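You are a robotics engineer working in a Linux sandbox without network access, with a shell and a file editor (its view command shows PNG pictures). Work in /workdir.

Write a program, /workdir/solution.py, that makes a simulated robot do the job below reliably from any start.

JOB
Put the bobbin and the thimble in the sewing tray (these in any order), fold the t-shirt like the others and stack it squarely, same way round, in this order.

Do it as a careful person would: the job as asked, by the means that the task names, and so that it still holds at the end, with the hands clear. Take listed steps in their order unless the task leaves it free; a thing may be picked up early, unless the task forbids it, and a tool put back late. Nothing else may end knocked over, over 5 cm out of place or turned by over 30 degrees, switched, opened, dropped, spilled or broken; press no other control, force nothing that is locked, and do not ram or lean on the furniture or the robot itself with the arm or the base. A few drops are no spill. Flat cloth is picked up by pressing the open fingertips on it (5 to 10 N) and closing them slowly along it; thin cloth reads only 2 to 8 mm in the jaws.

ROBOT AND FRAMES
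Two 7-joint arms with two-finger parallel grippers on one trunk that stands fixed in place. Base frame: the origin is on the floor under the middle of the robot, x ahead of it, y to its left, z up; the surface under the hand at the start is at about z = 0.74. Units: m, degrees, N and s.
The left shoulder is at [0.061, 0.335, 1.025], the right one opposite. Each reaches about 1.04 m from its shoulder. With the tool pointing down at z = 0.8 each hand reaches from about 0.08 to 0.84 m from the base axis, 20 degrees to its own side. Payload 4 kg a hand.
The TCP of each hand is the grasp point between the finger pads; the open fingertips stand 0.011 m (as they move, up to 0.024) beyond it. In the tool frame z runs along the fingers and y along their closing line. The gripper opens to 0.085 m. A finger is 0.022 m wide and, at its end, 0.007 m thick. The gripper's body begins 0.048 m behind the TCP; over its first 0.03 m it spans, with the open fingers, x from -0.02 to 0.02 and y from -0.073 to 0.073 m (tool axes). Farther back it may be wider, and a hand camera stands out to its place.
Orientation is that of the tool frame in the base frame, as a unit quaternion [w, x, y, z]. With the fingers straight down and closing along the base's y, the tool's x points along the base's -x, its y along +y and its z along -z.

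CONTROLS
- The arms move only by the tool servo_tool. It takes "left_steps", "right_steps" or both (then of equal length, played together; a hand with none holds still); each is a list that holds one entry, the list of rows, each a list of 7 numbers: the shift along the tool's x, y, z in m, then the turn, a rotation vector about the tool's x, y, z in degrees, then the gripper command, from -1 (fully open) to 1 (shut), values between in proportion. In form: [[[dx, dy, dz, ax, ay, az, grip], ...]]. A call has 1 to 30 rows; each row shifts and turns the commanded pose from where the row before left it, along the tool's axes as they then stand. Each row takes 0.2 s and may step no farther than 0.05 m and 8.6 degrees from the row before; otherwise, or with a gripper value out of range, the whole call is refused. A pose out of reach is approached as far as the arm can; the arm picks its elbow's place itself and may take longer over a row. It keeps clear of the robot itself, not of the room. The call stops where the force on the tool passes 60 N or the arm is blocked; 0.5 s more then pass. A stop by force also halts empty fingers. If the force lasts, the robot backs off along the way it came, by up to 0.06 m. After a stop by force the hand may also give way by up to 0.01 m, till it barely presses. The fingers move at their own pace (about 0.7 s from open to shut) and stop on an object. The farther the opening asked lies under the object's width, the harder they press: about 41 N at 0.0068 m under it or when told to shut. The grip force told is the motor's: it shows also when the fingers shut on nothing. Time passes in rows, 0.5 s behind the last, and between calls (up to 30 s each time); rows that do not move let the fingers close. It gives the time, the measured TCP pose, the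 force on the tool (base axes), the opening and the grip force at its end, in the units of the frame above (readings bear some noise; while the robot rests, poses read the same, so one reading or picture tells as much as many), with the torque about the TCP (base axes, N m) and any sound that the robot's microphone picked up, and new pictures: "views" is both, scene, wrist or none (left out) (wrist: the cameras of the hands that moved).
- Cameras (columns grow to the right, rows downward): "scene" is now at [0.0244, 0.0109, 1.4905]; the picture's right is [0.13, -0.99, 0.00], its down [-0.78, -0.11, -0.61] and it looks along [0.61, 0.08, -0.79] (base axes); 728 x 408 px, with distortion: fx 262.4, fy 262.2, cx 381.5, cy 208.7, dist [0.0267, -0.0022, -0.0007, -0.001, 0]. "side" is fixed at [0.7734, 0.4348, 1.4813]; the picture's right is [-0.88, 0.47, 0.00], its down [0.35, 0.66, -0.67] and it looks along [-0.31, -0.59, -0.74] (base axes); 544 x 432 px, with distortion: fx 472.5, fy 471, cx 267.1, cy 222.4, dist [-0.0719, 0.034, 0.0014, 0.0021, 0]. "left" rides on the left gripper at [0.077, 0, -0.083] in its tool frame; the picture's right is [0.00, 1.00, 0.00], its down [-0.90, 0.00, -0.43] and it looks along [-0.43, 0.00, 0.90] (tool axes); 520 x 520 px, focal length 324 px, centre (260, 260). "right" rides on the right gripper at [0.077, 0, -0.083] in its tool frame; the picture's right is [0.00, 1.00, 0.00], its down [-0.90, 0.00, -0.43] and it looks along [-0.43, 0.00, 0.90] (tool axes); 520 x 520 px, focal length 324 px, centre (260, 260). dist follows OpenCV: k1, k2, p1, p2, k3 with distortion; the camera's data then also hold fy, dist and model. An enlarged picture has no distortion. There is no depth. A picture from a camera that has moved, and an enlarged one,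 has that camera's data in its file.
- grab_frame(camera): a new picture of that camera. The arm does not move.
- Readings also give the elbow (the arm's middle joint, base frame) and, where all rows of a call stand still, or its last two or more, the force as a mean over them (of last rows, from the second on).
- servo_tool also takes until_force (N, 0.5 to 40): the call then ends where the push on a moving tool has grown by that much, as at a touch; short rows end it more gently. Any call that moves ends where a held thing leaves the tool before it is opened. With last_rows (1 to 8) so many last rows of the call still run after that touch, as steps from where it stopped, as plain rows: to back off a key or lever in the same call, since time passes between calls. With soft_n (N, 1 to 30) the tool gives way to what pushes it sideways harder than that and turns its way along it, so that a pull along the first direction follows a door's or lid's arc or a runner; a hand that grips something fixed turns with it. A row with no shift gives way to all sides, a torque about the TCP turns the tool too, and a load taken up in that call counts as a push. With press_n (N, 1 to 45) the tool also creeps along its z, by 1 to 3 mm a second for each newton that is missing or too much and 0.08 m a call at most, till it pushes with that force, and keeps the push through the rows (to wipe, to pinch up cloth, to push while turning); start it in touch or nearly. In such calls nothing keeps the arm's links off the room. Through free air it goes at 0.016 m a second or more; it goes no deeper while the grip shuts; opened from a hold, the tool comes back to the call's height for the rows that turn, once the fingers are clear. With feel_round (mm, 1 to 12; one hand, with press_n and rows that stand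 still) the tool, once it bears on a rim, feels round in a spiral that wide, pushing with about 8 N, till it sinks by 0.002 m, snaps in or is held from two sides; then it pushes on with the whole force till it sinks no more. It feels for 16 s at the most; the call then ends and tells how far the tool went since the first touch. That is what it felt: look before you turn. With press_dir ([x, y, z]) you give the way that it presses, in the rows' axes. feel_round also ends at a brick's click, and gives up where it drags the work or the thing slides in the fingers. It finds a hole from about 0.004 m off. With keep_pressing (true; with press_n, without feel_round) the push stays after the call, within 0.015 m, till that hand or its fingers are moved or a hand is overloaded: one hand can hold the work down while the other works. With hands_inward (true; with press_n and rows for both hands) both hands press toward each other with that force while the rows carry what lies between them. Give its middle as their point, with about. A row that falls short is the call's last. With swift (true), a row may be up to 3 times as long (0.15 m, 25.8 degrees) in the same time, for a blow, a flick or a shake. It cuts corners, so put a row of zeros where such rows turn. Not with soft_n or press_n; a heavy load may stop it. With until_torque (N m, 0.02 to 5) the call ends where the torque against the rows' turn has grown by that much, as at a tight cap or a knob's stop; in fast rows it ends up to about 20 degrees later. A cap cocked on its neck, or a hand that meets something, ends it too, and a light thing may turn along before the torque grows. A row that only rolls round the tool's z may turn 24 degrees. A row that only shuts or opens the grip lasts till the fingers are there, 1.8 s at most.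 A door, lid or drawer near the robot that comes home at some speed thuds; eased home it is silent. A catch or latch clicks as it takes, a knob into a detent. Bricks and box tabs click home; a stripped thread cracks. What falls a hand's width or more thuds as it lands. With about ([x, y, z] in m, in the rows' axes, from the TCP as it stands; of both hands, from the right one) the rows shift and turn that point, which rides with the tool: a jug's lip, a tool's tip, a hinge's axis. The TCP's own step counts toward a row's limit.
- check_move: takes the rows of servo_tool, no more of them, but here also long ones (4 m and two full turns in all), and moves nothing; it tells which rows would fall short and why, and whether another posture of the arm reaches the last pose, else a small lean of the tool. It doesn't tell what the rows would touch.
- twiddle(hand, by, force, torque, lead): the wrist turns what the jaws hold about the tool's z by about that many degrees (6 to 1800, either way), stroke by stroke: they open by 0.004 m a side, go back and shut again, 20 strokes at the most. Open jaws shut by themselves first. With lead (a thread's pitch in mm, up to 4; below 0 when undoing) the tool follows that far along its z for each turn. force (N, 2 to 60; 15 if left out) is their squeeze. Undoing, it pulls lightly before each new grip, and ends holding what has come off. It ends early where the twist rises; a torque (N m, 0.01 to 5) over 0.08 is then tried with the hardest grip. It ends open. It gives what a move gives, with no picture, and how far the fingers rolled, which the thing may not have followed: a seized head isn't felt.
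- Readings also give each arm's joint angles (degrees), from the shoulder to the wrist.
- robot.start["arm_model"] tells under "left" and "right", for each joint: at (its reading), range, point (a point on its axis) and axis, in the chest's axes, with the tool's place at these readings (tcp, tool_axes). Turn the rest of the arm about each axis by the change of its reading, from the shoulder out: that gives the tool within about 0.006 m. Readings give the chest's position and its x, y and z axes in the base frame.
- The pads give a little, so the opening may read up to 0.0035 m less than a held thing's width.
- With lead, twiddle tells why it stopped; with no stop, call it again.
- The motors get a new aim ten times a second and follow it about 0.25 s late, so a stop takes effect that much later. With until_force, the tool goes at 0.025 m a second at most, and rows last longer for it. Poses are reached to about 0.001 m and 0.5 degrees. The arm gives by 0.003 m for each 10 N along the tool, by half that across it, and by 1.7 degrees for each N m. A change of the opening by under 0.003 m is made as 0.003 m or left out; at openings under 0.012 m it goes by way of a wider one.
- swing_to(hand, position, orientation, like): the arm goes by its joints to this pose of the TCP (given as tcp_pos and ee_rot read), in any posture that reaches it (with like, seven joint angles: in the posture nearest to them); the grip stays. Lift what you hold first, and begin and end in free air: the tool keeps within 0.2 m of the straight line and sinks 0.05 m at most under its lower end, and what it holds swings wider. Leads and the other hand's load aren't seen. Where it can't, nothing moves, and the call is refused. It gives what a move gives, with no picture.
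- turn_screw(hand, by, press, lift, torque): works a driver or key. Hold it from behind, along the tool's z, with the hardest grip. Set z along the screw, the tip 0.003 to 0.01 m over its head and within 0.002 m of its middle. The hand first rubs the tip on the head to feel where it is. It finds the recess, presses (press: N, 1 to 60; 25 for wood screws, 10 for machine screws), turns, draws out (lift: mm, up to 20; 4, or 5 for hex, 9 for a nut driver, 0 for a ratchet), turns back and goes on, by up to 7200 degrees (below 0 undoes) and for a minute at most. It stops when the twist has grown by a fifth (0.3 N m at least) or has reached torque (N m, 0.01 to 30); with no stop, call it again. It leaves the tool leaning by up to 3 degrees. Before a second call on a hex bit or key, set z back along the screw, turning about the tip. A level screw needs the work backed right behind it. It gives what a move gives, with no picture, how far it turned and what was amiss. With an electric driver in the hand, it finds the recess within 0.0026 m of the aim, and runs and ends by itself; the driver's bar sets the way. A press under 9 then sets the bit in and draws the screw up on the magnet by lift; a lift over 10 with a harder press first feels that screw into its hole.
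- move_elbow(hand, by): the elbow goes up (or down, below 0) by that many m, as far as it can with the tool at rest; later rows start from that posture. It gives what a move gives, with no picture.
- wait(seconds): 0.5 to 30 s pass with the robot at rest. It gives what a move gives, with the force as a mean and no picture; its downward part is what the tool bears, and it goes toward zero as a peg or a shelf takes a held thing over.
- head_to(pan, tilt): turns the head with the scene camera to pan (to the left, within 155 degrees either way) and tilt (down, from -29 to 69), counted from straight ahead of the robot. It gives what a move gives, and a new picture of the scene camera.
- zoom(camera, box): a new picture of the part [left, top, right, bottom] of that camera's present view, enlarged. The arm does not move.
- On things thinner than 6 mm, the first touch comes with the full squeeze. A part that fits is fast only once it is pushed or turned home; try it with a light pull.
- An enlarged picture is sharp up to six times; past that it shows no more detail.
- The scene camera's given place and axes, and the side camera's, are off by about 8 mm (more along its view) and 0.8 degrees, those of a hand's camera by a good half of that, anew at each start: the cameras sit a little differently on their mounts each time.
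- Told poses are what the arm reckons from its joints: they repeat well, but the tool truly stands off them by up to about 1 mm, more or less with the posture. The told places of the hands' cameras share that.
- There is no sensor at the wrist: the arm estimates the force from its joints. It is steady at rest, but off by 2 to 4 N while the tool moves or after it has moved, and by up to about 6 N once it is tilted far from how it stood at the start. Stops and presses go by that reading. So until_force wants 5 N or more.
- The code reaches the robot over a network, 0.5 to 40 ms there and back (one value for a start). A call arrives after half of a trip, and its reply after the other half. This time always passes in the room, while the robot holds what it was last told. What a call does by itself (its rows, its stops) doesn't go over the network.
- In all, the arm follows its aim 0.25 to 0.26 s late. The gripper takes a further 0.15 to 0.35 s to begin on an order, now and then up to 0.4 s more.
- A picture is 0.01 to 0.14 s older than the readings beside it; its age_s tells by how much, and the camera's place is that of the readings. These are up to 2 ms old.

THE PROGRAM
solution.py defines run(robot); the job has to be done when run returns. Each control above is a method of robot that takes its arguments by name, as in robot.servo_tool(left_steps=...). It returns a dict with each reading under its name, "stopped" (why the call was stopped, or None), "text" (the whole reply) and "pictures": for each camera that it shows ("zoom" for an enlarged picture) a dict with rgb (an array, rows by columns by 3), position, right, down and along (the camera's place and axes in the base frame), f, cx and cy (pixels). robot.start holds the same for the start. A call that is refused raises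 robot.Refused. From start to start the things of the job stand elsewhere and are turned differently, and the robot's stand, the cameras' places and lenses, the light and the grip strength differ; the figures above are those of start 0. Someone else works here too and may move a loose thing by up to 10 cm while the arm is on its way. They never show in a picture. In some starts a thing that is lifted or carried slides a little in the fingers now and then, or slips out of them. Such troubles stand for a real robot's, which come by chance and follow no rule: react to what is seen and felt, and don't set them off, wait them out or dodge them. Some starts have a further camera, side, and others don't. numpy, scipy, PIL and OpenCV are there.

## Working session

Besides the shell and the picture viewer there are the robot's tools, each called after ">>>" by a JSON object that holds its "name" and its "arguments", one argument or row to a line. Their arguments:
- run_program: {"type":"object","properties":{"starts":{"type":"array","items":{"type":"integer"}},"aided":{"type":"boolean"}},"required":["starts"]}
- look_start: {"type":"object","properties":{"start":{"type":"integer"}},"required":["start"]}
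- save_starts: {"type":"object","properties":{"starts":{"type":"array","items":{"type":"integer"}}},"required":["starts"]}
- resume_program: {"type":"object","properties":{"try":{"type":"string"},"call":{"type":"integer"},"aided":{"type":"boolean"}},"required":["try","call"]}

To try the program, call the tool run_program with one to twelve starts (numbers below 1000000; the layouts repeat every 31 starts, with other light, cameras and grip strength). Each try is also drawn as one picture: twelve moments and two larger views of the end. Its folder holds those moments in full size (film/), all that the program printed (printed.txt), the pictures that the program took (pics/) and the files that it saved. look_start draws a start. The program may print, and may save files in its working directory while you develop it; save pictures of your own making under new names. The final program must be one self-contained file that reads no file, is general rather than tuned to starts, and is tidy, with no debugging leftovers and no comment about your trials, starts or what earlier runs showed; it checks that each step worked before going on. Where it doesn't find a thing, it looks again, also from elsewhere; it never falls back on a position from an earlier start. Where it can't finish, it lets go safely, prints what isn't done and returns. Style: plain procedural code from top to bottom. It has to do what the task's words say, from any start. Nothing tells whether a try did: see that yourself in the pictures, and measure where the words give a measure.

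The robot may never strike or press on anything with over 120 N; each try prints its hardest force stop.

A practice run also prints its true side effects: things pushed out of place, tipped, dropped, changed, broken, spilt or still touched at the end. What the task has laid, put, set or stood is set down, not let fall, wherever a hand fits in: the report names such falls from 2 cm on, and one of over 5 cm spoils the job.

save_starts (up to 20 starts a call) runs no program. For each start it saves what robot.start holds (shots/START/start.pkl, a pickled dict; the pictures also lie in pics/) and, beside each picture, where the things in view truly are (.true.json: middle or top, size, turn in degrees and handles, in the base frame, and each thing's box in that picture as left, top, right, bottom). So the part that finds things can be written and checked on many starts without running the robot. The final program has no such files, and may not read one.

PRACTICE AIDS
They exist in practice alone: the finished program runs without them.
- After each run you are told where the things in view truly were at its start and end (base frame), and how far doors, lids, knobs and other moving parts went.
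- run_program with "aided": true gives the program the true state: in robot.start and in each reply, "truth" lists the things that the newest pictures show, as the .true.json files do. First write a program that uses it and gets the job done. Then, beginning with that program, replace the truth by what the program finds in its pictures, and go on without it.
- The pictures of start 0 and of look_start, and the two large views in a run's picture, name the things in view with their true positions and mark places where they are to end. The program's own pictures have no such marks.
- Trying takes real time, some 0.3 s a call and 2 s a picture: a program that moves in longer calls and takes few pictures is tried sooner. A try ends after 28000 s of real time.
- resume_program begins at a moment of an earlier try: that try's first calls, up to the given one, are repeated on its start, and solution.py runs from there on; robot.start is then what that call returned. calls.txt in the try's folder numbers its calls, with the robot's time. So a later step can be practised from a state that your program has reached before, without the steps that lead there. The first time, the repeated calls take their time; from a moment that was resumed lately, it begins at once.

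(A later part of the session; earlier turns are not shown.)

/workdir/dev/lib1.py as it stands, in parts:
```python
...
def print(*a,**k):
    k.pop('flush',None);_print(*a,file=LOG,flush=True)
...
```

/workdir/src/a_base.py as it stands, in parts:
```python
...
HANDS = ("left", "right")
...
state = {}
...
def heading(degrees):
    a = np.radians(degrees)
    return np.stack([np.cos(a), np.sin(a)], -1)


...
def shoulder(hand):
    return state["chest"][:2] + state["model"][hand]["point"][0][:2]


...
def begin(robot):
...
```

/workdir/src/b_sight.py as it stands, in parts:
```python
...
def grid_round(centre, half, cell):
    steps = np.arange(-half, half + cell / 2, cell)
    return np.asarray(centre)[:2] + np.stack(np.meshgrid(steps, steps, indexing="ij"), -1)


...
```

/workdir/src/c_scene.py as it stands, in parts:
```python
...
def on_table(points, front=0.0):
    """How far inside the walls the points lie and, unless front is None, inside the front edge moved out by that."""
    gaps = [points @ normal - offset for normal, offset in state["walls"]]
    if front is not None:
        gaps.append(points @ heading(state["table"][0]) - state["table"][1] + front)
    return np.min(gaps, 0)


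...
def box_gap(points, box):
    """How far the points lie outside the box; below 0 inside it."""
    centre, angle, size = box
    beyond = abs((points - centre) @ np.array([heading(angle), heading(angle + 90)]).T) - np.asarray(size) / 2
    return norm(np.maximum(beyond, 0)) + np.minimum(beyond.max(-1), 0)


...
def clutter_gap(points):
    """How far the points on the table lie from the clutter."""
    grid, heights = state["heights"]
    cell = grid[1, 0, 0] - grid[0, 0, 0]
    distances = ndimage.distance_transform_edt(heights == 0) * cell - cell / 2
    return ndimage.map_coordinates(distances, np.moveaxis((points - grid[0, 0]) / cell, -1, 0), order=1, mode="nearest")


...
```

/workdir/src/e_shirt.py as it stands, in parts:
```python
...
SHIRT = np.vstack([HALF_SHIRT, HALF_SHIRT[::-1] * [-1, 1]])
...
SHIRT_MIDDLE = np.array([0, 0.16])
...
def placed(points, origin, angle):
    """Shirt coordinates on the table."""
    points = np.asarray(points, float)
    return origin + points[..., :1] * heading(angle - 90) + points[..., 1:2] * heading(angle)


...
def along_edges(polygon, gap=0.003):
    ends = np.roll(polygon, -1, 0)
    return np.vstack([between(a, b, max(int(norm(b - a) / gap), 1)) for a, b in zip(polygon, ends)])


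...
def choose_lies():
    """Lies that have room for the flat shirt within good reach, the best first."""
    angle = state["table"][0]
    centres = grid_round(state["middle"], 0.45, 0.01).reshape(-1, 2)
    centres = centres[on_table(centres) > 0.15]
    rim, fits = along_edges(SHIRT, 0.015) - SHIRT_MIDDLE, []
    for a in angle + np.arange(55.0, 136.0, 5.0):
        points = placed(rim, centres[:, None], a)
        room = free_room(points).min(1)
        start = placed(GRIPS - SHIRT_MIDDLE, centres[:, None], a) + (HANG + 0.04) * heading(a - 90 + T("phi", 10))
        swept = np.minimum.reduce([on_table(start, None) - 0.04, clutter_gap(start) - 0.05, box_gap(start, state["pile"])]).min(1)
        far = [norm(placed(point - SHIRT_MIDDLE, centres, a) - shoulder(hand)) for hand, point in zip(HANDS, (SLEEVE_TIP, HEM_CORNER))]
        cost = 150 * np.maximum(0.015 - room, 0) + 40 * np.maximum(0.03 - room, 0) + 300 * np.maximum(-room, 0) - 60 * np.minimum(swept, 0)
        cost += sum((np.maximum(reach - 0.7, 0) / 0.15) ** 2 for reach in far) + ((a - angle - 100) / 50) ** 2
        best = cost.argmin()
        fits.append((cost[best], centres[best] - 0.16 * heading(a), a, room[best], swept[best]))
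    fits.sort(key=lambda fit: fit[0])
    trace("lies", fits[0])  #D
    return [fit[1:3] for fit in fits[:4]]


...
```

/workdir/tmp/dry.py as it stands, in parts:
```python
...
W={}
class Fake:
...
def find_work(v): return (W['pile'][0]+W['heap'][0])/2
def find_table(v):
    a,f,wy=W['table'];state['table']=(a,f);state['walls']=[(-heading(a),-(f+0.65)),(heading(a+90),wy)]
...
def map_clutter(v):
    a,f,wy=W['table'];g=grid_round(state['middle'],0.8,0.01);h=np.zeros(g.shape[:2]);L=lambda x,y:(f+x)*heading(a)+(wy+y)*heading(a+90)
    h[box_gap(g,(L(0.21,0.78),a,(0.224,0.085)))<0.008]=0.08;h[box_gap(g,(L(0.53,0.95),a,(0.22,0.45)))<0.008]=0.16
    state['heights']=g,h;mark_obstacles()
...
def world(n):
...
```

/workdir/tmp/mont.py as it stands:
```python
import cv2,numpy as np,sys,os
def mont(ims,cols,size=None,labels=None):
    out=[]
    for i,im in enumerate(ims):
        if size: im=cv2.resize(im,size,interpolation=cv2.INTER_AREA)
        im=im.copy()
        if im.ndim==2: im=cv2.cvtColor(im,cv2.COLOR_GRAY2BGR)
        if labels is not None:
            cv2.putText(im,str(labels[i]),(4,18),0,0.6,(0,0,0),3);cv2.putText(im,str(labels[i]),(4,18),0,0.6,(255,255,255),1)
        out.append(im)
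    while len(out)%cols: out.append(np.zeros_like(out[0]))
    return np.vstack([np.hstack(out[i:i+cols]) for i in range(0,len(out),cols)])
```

View /workdir/tmp/a.png

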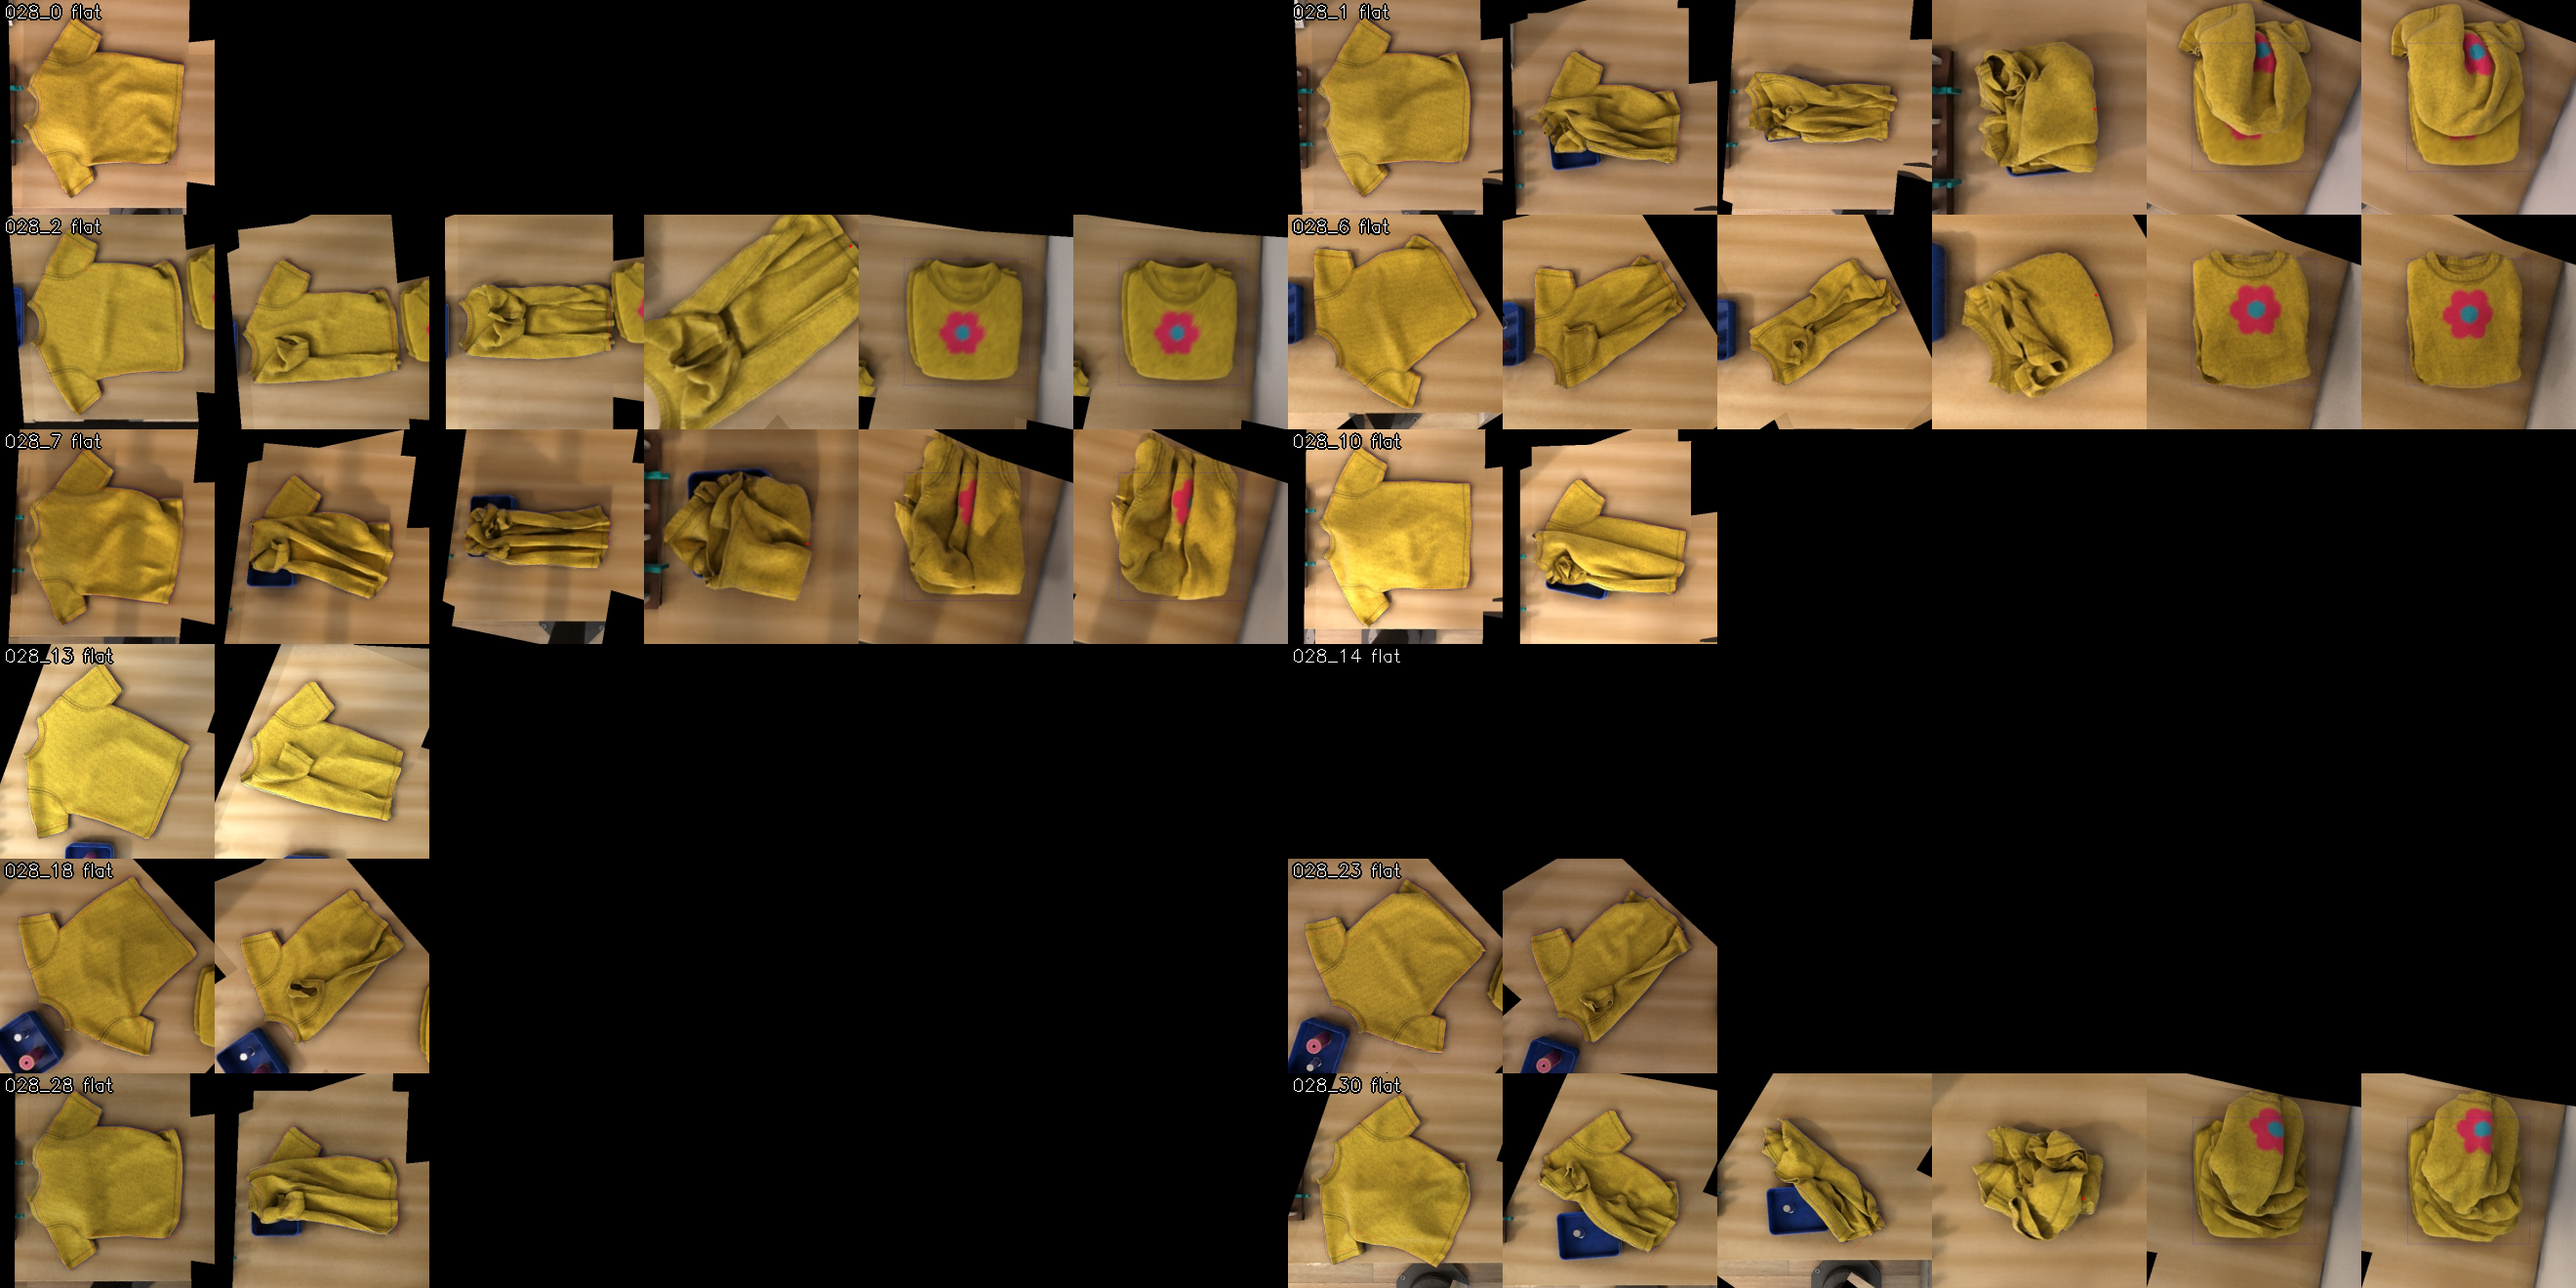

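View /workdir/runs/028_start0/film.png

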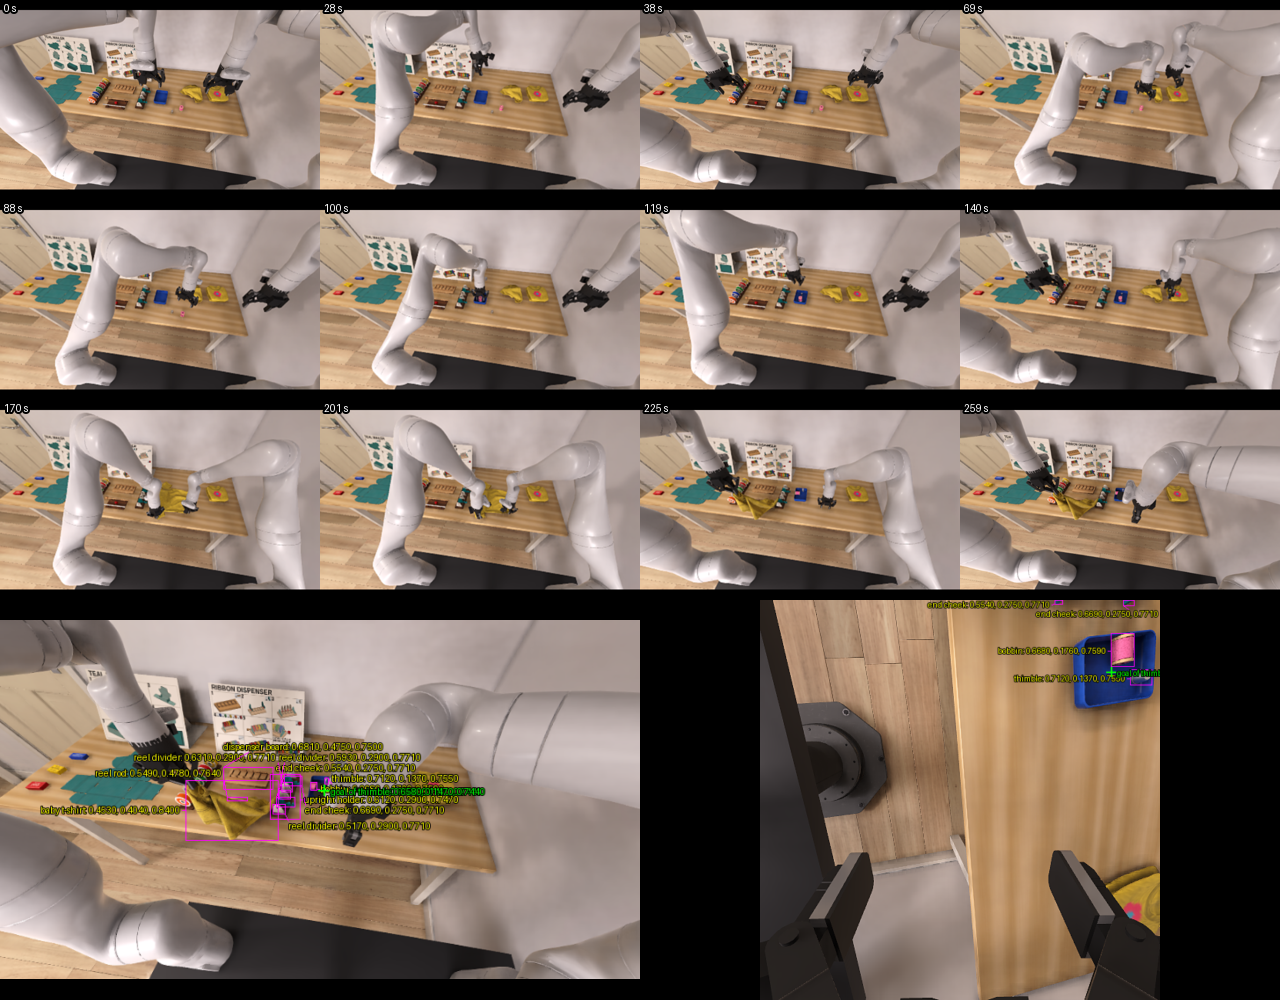

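```bash
cd /workdir && cat tmp/dry.py tmp/t20.py tmp/dsum.py build.sh bx.sh; ls runs | tr '\n' ' ' | cut -c1-3000
```

```text
import sys,os,pickle,copy,json,glob
os.environ['DRY']='1'
exec(compile(open('/workdir/solution.py').read(),'/workdir/solution.py','exec'))
sys.path.insert(0,'/workdir/tmp')
import kin
OVER=eval(os.environ.get('TUNE','{}'))
def variant(v,k): return OVER
W={}
class Fake:
    class Refused(Exception): pass
    def __init__(s,n):
        s.start=kin.load(n);s.start.setdefault('stopped',None);s.r={k:v for k,v in s.start.items()}
    def set(s,h,q):
        _,_,p,R=chain(h,q);x,y,z,w=Rotation.from_matrix(R).as_quat()
        s.r=dict(s.r);s.r[h+'_joint angles']=q.round(1).tolist();s.r[h+'_tcp_pos']=p;s.r[h+'_ee_rot']=[w,x,y,z]
        lo,hi=state['model'][h]['range'].T
        if (q<lo).any() or (q>hi).any(): print('   LIMIT',h,q.round())
        g=arms_gap(*[np.array(s.r[k+'_joint angles']) for k in HANDS]).min()
        if g<-0.004: print('   ARMSGAP %.3f'%g)
    def swing_to(s,hand,position,orientation,like): s.set(hand,np.array(like));s.r['time']+=2;return s.r
    def grab_frame(s,camera): return s.r
    def servo_tool(s,**k):
        for h in HANDS:
            if h+'_steps' not in k: continue
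            p,R=pose(h);P=[];A=[]
            for row in k[h+'_steps'][0]:
                row=np.array(row)
                if norm(row[:3])>0.05 or norm(row[3:6])>8.6: raise s.Refused(str(row))
                p=p+R@row[:3];R=R@turn(np.radians(row[3:6]));P.append(p);A.append(R)
            q=follow(h,joints_of(h),np.array(P+P[-1:])[None],np.array(A+A[-1:])[None])[0,-1]
            if norm(chain(h,q)[2]-p)>0.004: print('   SHORT',h,norm(chain(h,q)[2]-p))
            W[h]=q;s.r[h+'_opening']=max(W.get('hold',0.011),(1-row[6])*0.0425)
        for h in HANDS:
            if h+'_steps' in k: s.r[h+'_joint angles']=W[h].tolist()
        for h in HANDS:
            if h+'_steps' in k: s.set(h,W[h])
        s.r['time']+=0.5+0.2*len(P);s.r['stopped']=None
        return s.r
real={k:globals()[k] for k in('view_of','find_table','find_pile','find_tray','pick_and_place','lay_flat','fold_side','look','fold_hem','slide')}
def view_of(reply,camera): return {'camera':camera}
def calibrate(v): pass
def find_work(v): return (W['pile'][0]+W['heap'][0])/2
def find_table(v):
    a,f,wy=W['table'];state['table']=(a,f);state['walls']=[(-heading(a),-(f+0.65)),(heading(a+90),wy)]
def find_tray(v,n,w): return W['tray']
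def find_pile(v,n,w): return W['pile']
def map_clutter(v):
    a,f,wy=W['table'];g=grid_round(state['middle'],0.8,0.01);h=np.zeros(g.shape[:2]);L=lambda x,y:(f+x)*heading(a)+(wy+y)*heading(a+90)
    h[box_gap(g,(L(0.21,0.78),a,(0.224,0.085)))<0.008]=0.08;h[box_gap(g,(L(0.53,0.95),a,(0.22,0.45)))<0.008]=0.16
    state['heights']=g,h;mark_obstacles()
def find_part(v,name,near,within): return W[name]
def awkwardness(v,p,r): return {y:0 for y in range(0,180,15)}
def pick_and_place(robot,name,place,slot,views):
    W['hold']=2*PARTS[name][2];r=real['pick_and_place'](robot,name,place,slot,views);W[name]=r;W['hold']=0.011;return r
def look(robot,target,*a,**k):
    r=real['look'](robot,target,*a,**k)
    if not r: print('   NOLOOK',target,a,k)
    return r
HEAP=np.array([(0.465,-0.233),(0.505,-0.272),(0.623,-0.224),(0.645,-0.17),(0.62,-0.10),(0.57,-0.08),(0.511,-0.072),(0.493,-0.205)])
def ccw(p):
    p=along_edges(np.array(p),0.001);return ndimage.gaussian_filter1d(p if cv2.contourArea(p.astype(np.float32),oriented=True)>0 else p[::-1],1.2,axis=0,mode='wrap')
def shirt_outline(v,near,level,on_pile=False): return ccw(W['shape'])
def seen_closer(v,o,c): return o,c
def lay_flat(robot,corners,lie):
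    r=real['lay_flat'](robot,corners,lie)
    if r: W['lie']=lie;W['poly']=SHIRT.copy();W['shape']=placed(SHIRT,*lie)
    return r
def fold_side(robot,lie,outline,side,*a,**k):
    r=real['fold_side'](robot,lie,outline,side,*a,**k);p=W['poly'];p[:,0]=side*np.minimum(side*p[:,0],0.08);W['shape']=placed(p,*W['lie']);return r
def fold_hem(robot,lie,outline):
    r=real['fold_hem'](robot,lie,outline);p=W['poly'];p[:,1]=np.maximum(p[:,1],0.15);W['shape']=placed(p,*W['lie']);return r
def slide(robot,a,b,t,*k):
    real['slide'](robot,a,b,t,*k);W['shape']=placed(W['shape']-a,b,t+90)
def trace_end(r,tag=''): trace('END real %.0f'%(time.time()-state['t0']))
def trace_top(*a): pass
def trace_survey(*a): pass
def world(n):
    t=kin.truth(n);W.clear();h=t['baby t-shirt'];oc=np.array(h['own_corners'])[:,:2]
    if 'upright holder' in t and n!=14: ho=t['upright holder'];W['table']=(0.0,ho['centre'][0]-0.21,ho['centre'][1]-0.79)
    else:
        state.clear();begin(Fake(n));vs=[real['view_of'](kin.load(n),c) for c in('scene','left','right')];state['middle']=np.array(h['centre'][:2]);real['find_table'](vs)
        W['table']=(*state['table'],state['walls'][1][1]);print('table',W['table'])
    a=W['table'][0];p=t.get('folded baby t-shirt')
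    if p: W['pile']=(np.array(p['centre'][:2]),a+wrap(p['yaw']+90-a,180),np.array([0.178,0.163]))
    else: W['pile']=(np.array(h['centre'][:2])+placed((0.25,0.05),0,a),a,np.array([0.178,0.163]))
    tr=t['sewing tray'];W['tray']=(np.array(tr['centre'][:2]),tr['yaw'],np.array([0.13,0.1]))
    for k in PARTS: W[k]=np.array(t[k]['centre'][:2]) if k in t else W['tray'][0]+placed((0.15,-0.1),0,a)
    W['heap']=(np.array(h['centre'][:2]),);rot=bearing(oc[2]-oc[1])-bearing(np.array([0.055,0.158]))
    W['shape']=placed(HEAP-(0.555,-0.17),W['heap'][0],rot+90)
for n in sys.argv[1:]:
    print('=====',n);world(int(n));state.clear();run(Fake(int(n)))
import sys;sys.argv=sys.argv[:1]
exec(open('/workdir/tmp/dry.py').read())
def trace(*a): pass
for n in range(31):
    world(n);state.clear();begin(Fake(n));state['middle']=find_work(0);find_table(0);state['tray']=W['tray'];state['pile']=W['pile'];map_clutter(0)
    angle=state['table'][0];centres=grid_round(state["middle"],0.45,0.01).reshape(-1,2);centres=centres[on_table(centres)>0.15]
    rim=along_edges(SHIRT,0.015)-SHIRT_MIDDLE;o=[]
    for a in angle+np.array([70,80,90,100,110,120,130]):
        points=placed(rim,centres[:,None],a)
        room=np.minimum.reduce([on_table(points,0.015),on_table(points,None)-0.04,clutter_gap(points),box_gap(points,state["tray"]),box_gap(points,state["pile"])]).min(1)
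        wr=norm(centres-0.3*heading(a)-shoulder('right'));far=norm(placed(SLEEVE_TIP-SHIRT_MIDDLE,centres,a)-shoulder('left'))
        r=np.where((wr<0.71)&(far<0.93),room,-1);i=(np.minimum(r,0.03)-0.02*far).argmax();o.append('%4.0f/%.2f'%(r[i]*1000,far[i]) if r[i]>-0.03 else '    -    ')
    print('%2d'%n,'f%.2f'%state['table'][1],*o,'tray',state['tray'][0].round(2),'%.0f'%state['tray'][1])
import re,sys
for f in sys.argv[1:]:
  for blk in open(f).read().split('=====')[1:]:
    n=blk.split()[0];r=re.findall(r'route (\w+) (\S+) (\{.*?\})',blk)
    print(n,' '.join('%s %.0f%s'%(a,float(b),''.join(re.findall(r'\d',c)) .join('[]') if a=='hem' else '') for a,b,c in r),'pat',[round(float(x)) for x in re.findall(r' pat (\S+)',blk)],{k:blk.count(k) for k in('LIMIT','ARMSGAP','SHORT','NOLOOK','GIVEUP','Traceback','tight') if k in blk})
#!/bin/sh
cd /workdir
cat src/a_base.py src/b_sight.py src/c_scene.py src/d_parts.py src/e_shirt.py src/e_zfold.py src/f_run.py dev/hooks.py dev/var.py > solution.py
#!/bin/sh
cd /workdir
./build.sh; cat dev/exp.py >> solution.py; echo "XT=$1" >> solution.py
003_start14 004_start0 005_start0 006_start1 007_start1 008_start1 009_start1 010_start11 010_start17 010_start19 010_start3 012_start117 012_start148 012_start179 012_start210 012_start24 012_start241 012_start272 012_start303 012_start55 012_start86 013_start24 014_start117 014_start179 014_start210 014_start24 014_start241 014_start272 014_start303 014_start55 014_start86 015_start117 015_start148 015_start179 015_start210 015_start24 015_start272 015_start55 015_start86 016_start117 016_start148 016_start179 016_start210 016_start24 016_start241 016_start55 016_start86 017_start117 017_start148 017_start179 017_start210 017_start24 017_start241 017_start55 017_start86 018_start117 018_start148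 018_start179 018_start24 018_start55 018_start86 019_start0 019_start1 019_start11 019_start13 019_start2 019_start24 019_start3 019_start4 019_start5 019_start55 019_start7 019_start9 020_start117 020_start148 020_start179 020_start210 020_start24 020_start241 020_start272 020_start303 020_start334 020_start365 020_start55 020_start86 021_start179 022_start179 023_start179 024_start179 025_start179 026_start179 027_start179 028_start0 028_start1 028_start10 028_start13 028_start14 028_start18 028_start2 028_start23 028_start28 028_start30 028_start6 028_start7 
```

```bash
cd /workdir && python3 - <<'E'
import re
s=open('src/e_shirt.py').read()
s=s.replace("""    rim, fits = along_edges(SHIRT, 0.015) - SHIRT_MIDDLE, []
""","""    rim, fits = along_edges(SHIRT, 0.015) - SHIRT_MIDDLE, []
    rim = np.vstack([rim, 0.6 * rim[::4], 0.2 * rim[::16]])
""")
open('src/e_shirt.py','w').write(s)
E
./build.sh
cat > tmp/t21.py <<'E'
import sys;sys.argv=sys.argv[:1]
exec(open('/workdir/tmp/dry.py').read())
from mont import mont
def trace(*a): W['t']=a
ims=[];lab=[]
for n in range(31):
    world(n);state.clear();begin(Fake(n));state['middle']=find_work(0);find_table(0);state['tray']=W['tray'];state['pile']=W['pile'];map_clutter(0)
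    lies=choose_lies();f=W['t'][1]
    im=np.full((300,330,3),255,np.uint8);P=lambda p:np.c_[(0.55-np.atleast_2d(p)[:,1])*240,(1.2-np.atleast_2d(p)[:,0])*240].astype(np.int32)
    g=grid_round((0.6,0),0.9,0.004).reshape(-1,2)
    for m,c in((on_table(g)>0,(190,220,240)),(clutter_gap(g)<0,(90,90,90)),(box_gap(g,state['tray'])<0,(255,0,0)),(box_gap(g,state['pile'])<0,(0,190,220))):
        q=P(g[m]);q=q[(q>=0).all(1)&(q[:,0]<330)&(q[:,1]<300)];im[q[:,1],q[:,0]]=c
    cv2.polylines(im,[P(W['shape'])],True,(0,150,0));cv2.polylines(im,[P(placed(SHIRT,*lies[0]))],True,(0,0,255))
    cv2.line(im,*map(tuple,P([state['pile'][0],state['pile'][0]+0.08*heading(state['pile'][1])])),(0,0,0))
    for h in HANDS: cv2.circle(im,tuple(P(shoulder(h))[0]),4,(0,0,0),-1);cv2.circle(im,tuple(P(shoulder(h))[0]),int(0.72*240),(160,160,160),1)
    ims.append(im);lab.append('%d c%.1f a%.0f r%.0f'%(n,f[0],f[2]-state['table'][0],f[3]*1000))
cv2.imwrite('tmp/a.png',mont(ims,7,None,lab))
E
python3 tmp/t21.py
```

```text
table (np.float64(45.652044020746864), np.float64(0.483064375855388), np.float64(-0.4950864022459344))
```

View /workdir/tmp/a.png

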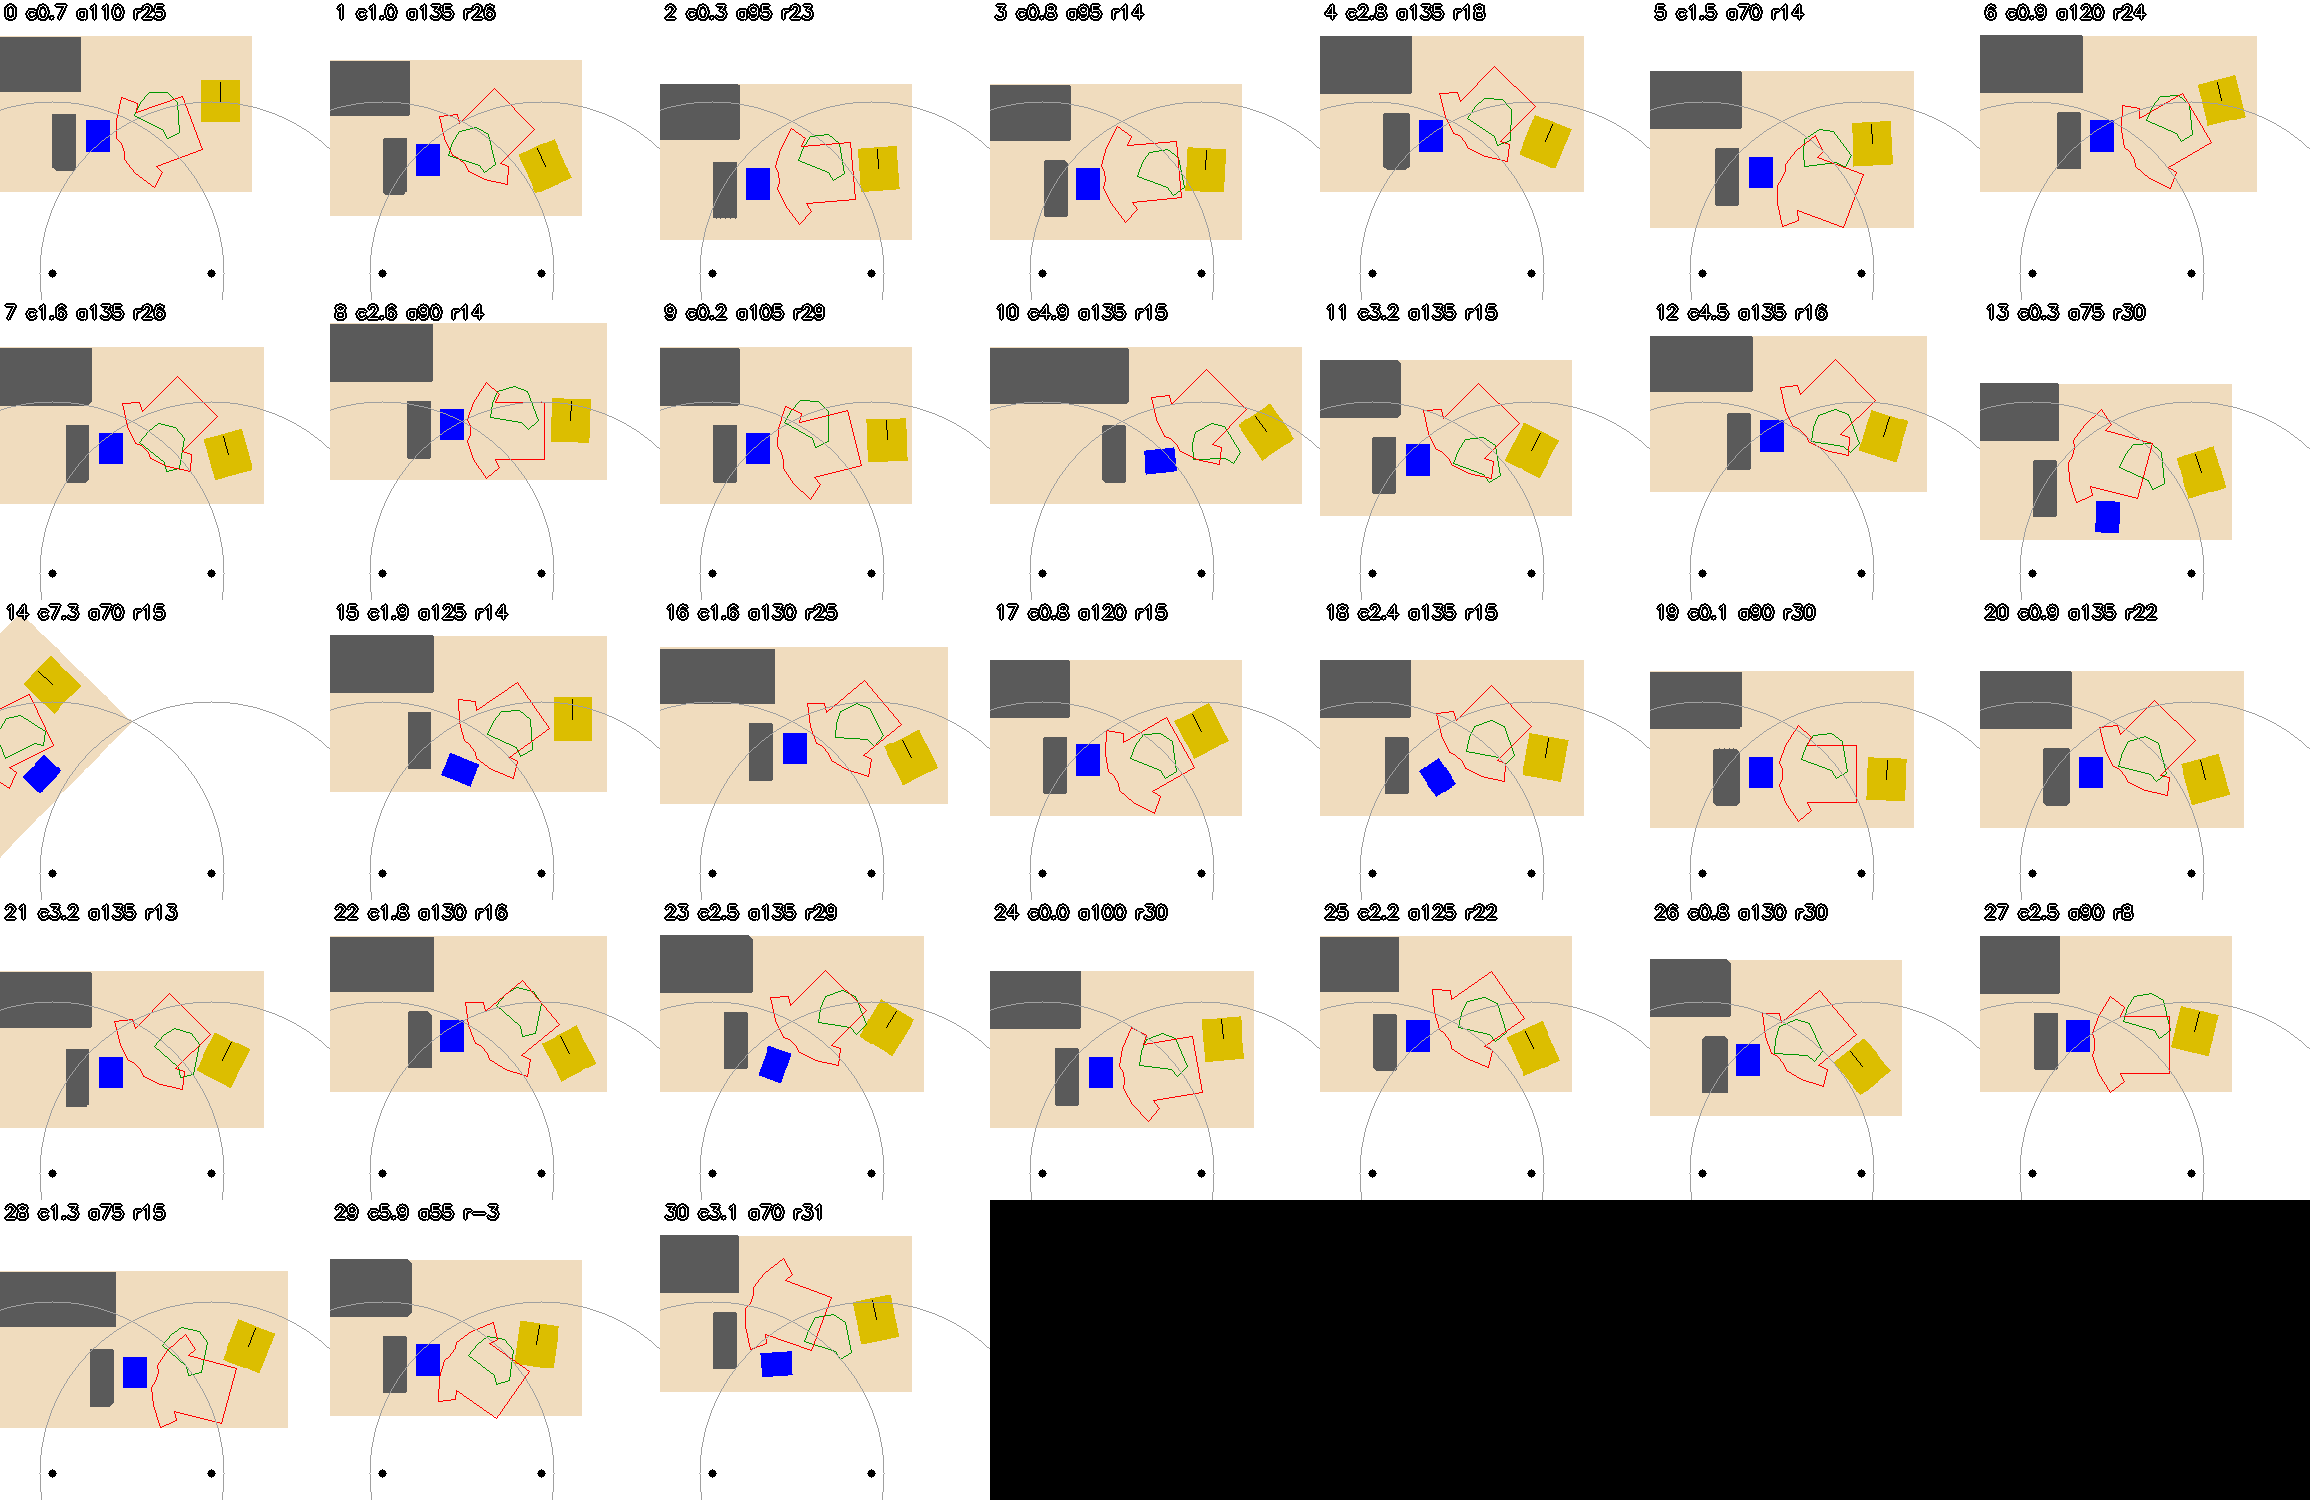

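```bash
cd /workdir && grep -E ' pile |mount' runs/028_start1/log.txt | cut -c1-330; grep -A1 'route stack' runs/028_start1/log.txt | cut -c1-300; head -3 runs/028_start1/calls.txt | cut -c1-400; grep -n -i -E 'block|force' runs/028_start1/calls.txt | cut -c1-300 | tail -5; echo; grep -A2 'route hem' runs/028_start2/log.txt | cut -c1-300;  grep -n -i -E 'block|stopped' runs/028_start2/calls.txt | cut -c1-300 | tail -5; cat runs/028_start2/printed.txt | head -20; ls runs/028_start1/pics | tail -5
```

```text
58 pile [ 0.505 -0.345] 23 [0.168 0.162 0.168 0.162] [3.848 1.751 1.871 1.906] [-0.017 -0.001]
58 mount ([-5.8  0.6 -7.3  0.1  0.3  0.4] [ -0.5   0.7 -11.9  -0.   -0.2  -0.4]) table (0.2625 0.3021) (0.9461 0.4964) tray ([0.534 0.141] 180 [0.128 0.098]) pile ([ 0.505 -0.345] 23 [0.168 0.162]) rest ([  0.379   0.448   1.02  200.262   0.      0.   ] [   0.399   -0.358    1.02  -184.738    0.       0.   ])
379 route stack 4.225 {'right': 0} real 928 None
379     right (-182,-0,45) (-182,2,55) (-182,2,55) (-182,9,25) (-183,4,2) (-158,-2,-3) (-112,1,-1) (-67,0,0) (-67,4,2) (-67,7,3) (-67,26,10) (-67,20,7) (-67,18,6) (-73,26,9)
1 10.0 s swing_to
2 18.2 s swing_to
3 18.9 s servo_tool

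350 route hem 4.059 {'left': 1, 'right': 0} real 864 (230.8 270.8)
350     left (141,-0,-2) (141,0,-0) (140,3,3) (140,5,1) (139,6,-2) (137,5,-16) (136,3,-31) (136,-0,-30) (139,2,-28) (139,11,-31)
350     right (-180,-0,1) (-180,-1,-0) (-180,-2,-1) (-179,-3,-0) (-181,-3,-2) (-182,-4,-15) (-182,-5,-31) (-183,-9,-31) (-186,-6,-30) (-188,1,-30)
188_right.png
211_right.json
211_right.png
214_right.json
214_right.png
```

```bash
cd /workdir && python3 - <<'E'
import cv2
a=cv2.imread('runs/028_start0/film/10_225s.png');print(a.shape)
h,w=a.shape[:2]
cv2.imwrite('tmp/a.png',cv2.resize(a[int(h*.25):int(h*.75),int(w*.1):int(w*.5)],None,fx=2.5,fy=2.5,interpolation=cv2.INTER_CUBIC))
E
sed -n '88,112p' runs/028_start0/calls.txt | tr '\n' ';'
```

```text
(400, 640, 3)
88 202.7 s servo_tool;89 206.1 s servo_tool;90 208.3 s servo_tool;91 209.6 s servo_tool;92 213.8 s swing_to;93 222.6 s swing_to;94 224.1 s servo_tool;95 225.4 s servo_tool;96 226.3 s servo_tool;97 227.2 s servo_tool;98 228.0 s swing_to;99 234.1 s swing_to;100 235.4 s servo_tool;101 236.3 s swing_to;102 238.5 s swing_to;103 239.2 s servo_tool;104 240.6 s swing_to;105 242.8 s swing_to;106 243.5 s servo_tool;107 244.4 s swing_to;108 247.2 s swing_to;109 247.9 s servo_tool;110 249.6 s swing_to;111 252.8 s swing_to;112 253.5 s servo_tool;
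```

View /workdir/tmp/a.png

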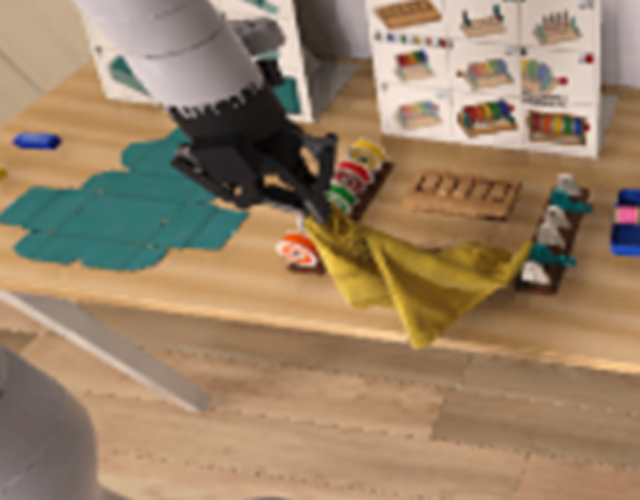

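```bash
cd /workdir && python3 - <<'E'
import cv2,numpy as np,glob
r='runs/028_start6/'
fs=[r+x for x in('side1_4.jpg','side1H_4.jpg','bundle_5.jpg','bundleH_5.jpg','pre.jpg','preH.jpg','end.jpg','endH.jpg')]
ims=[cv2.resize(cv2.imread(f),(400,400)) for f in fs]
cv2.imwrite('tmp/a.png',np.vstack([np.hstack(ims[:4]),np.hstack(ims[4:])]))
E
```

```text
(no output)
```

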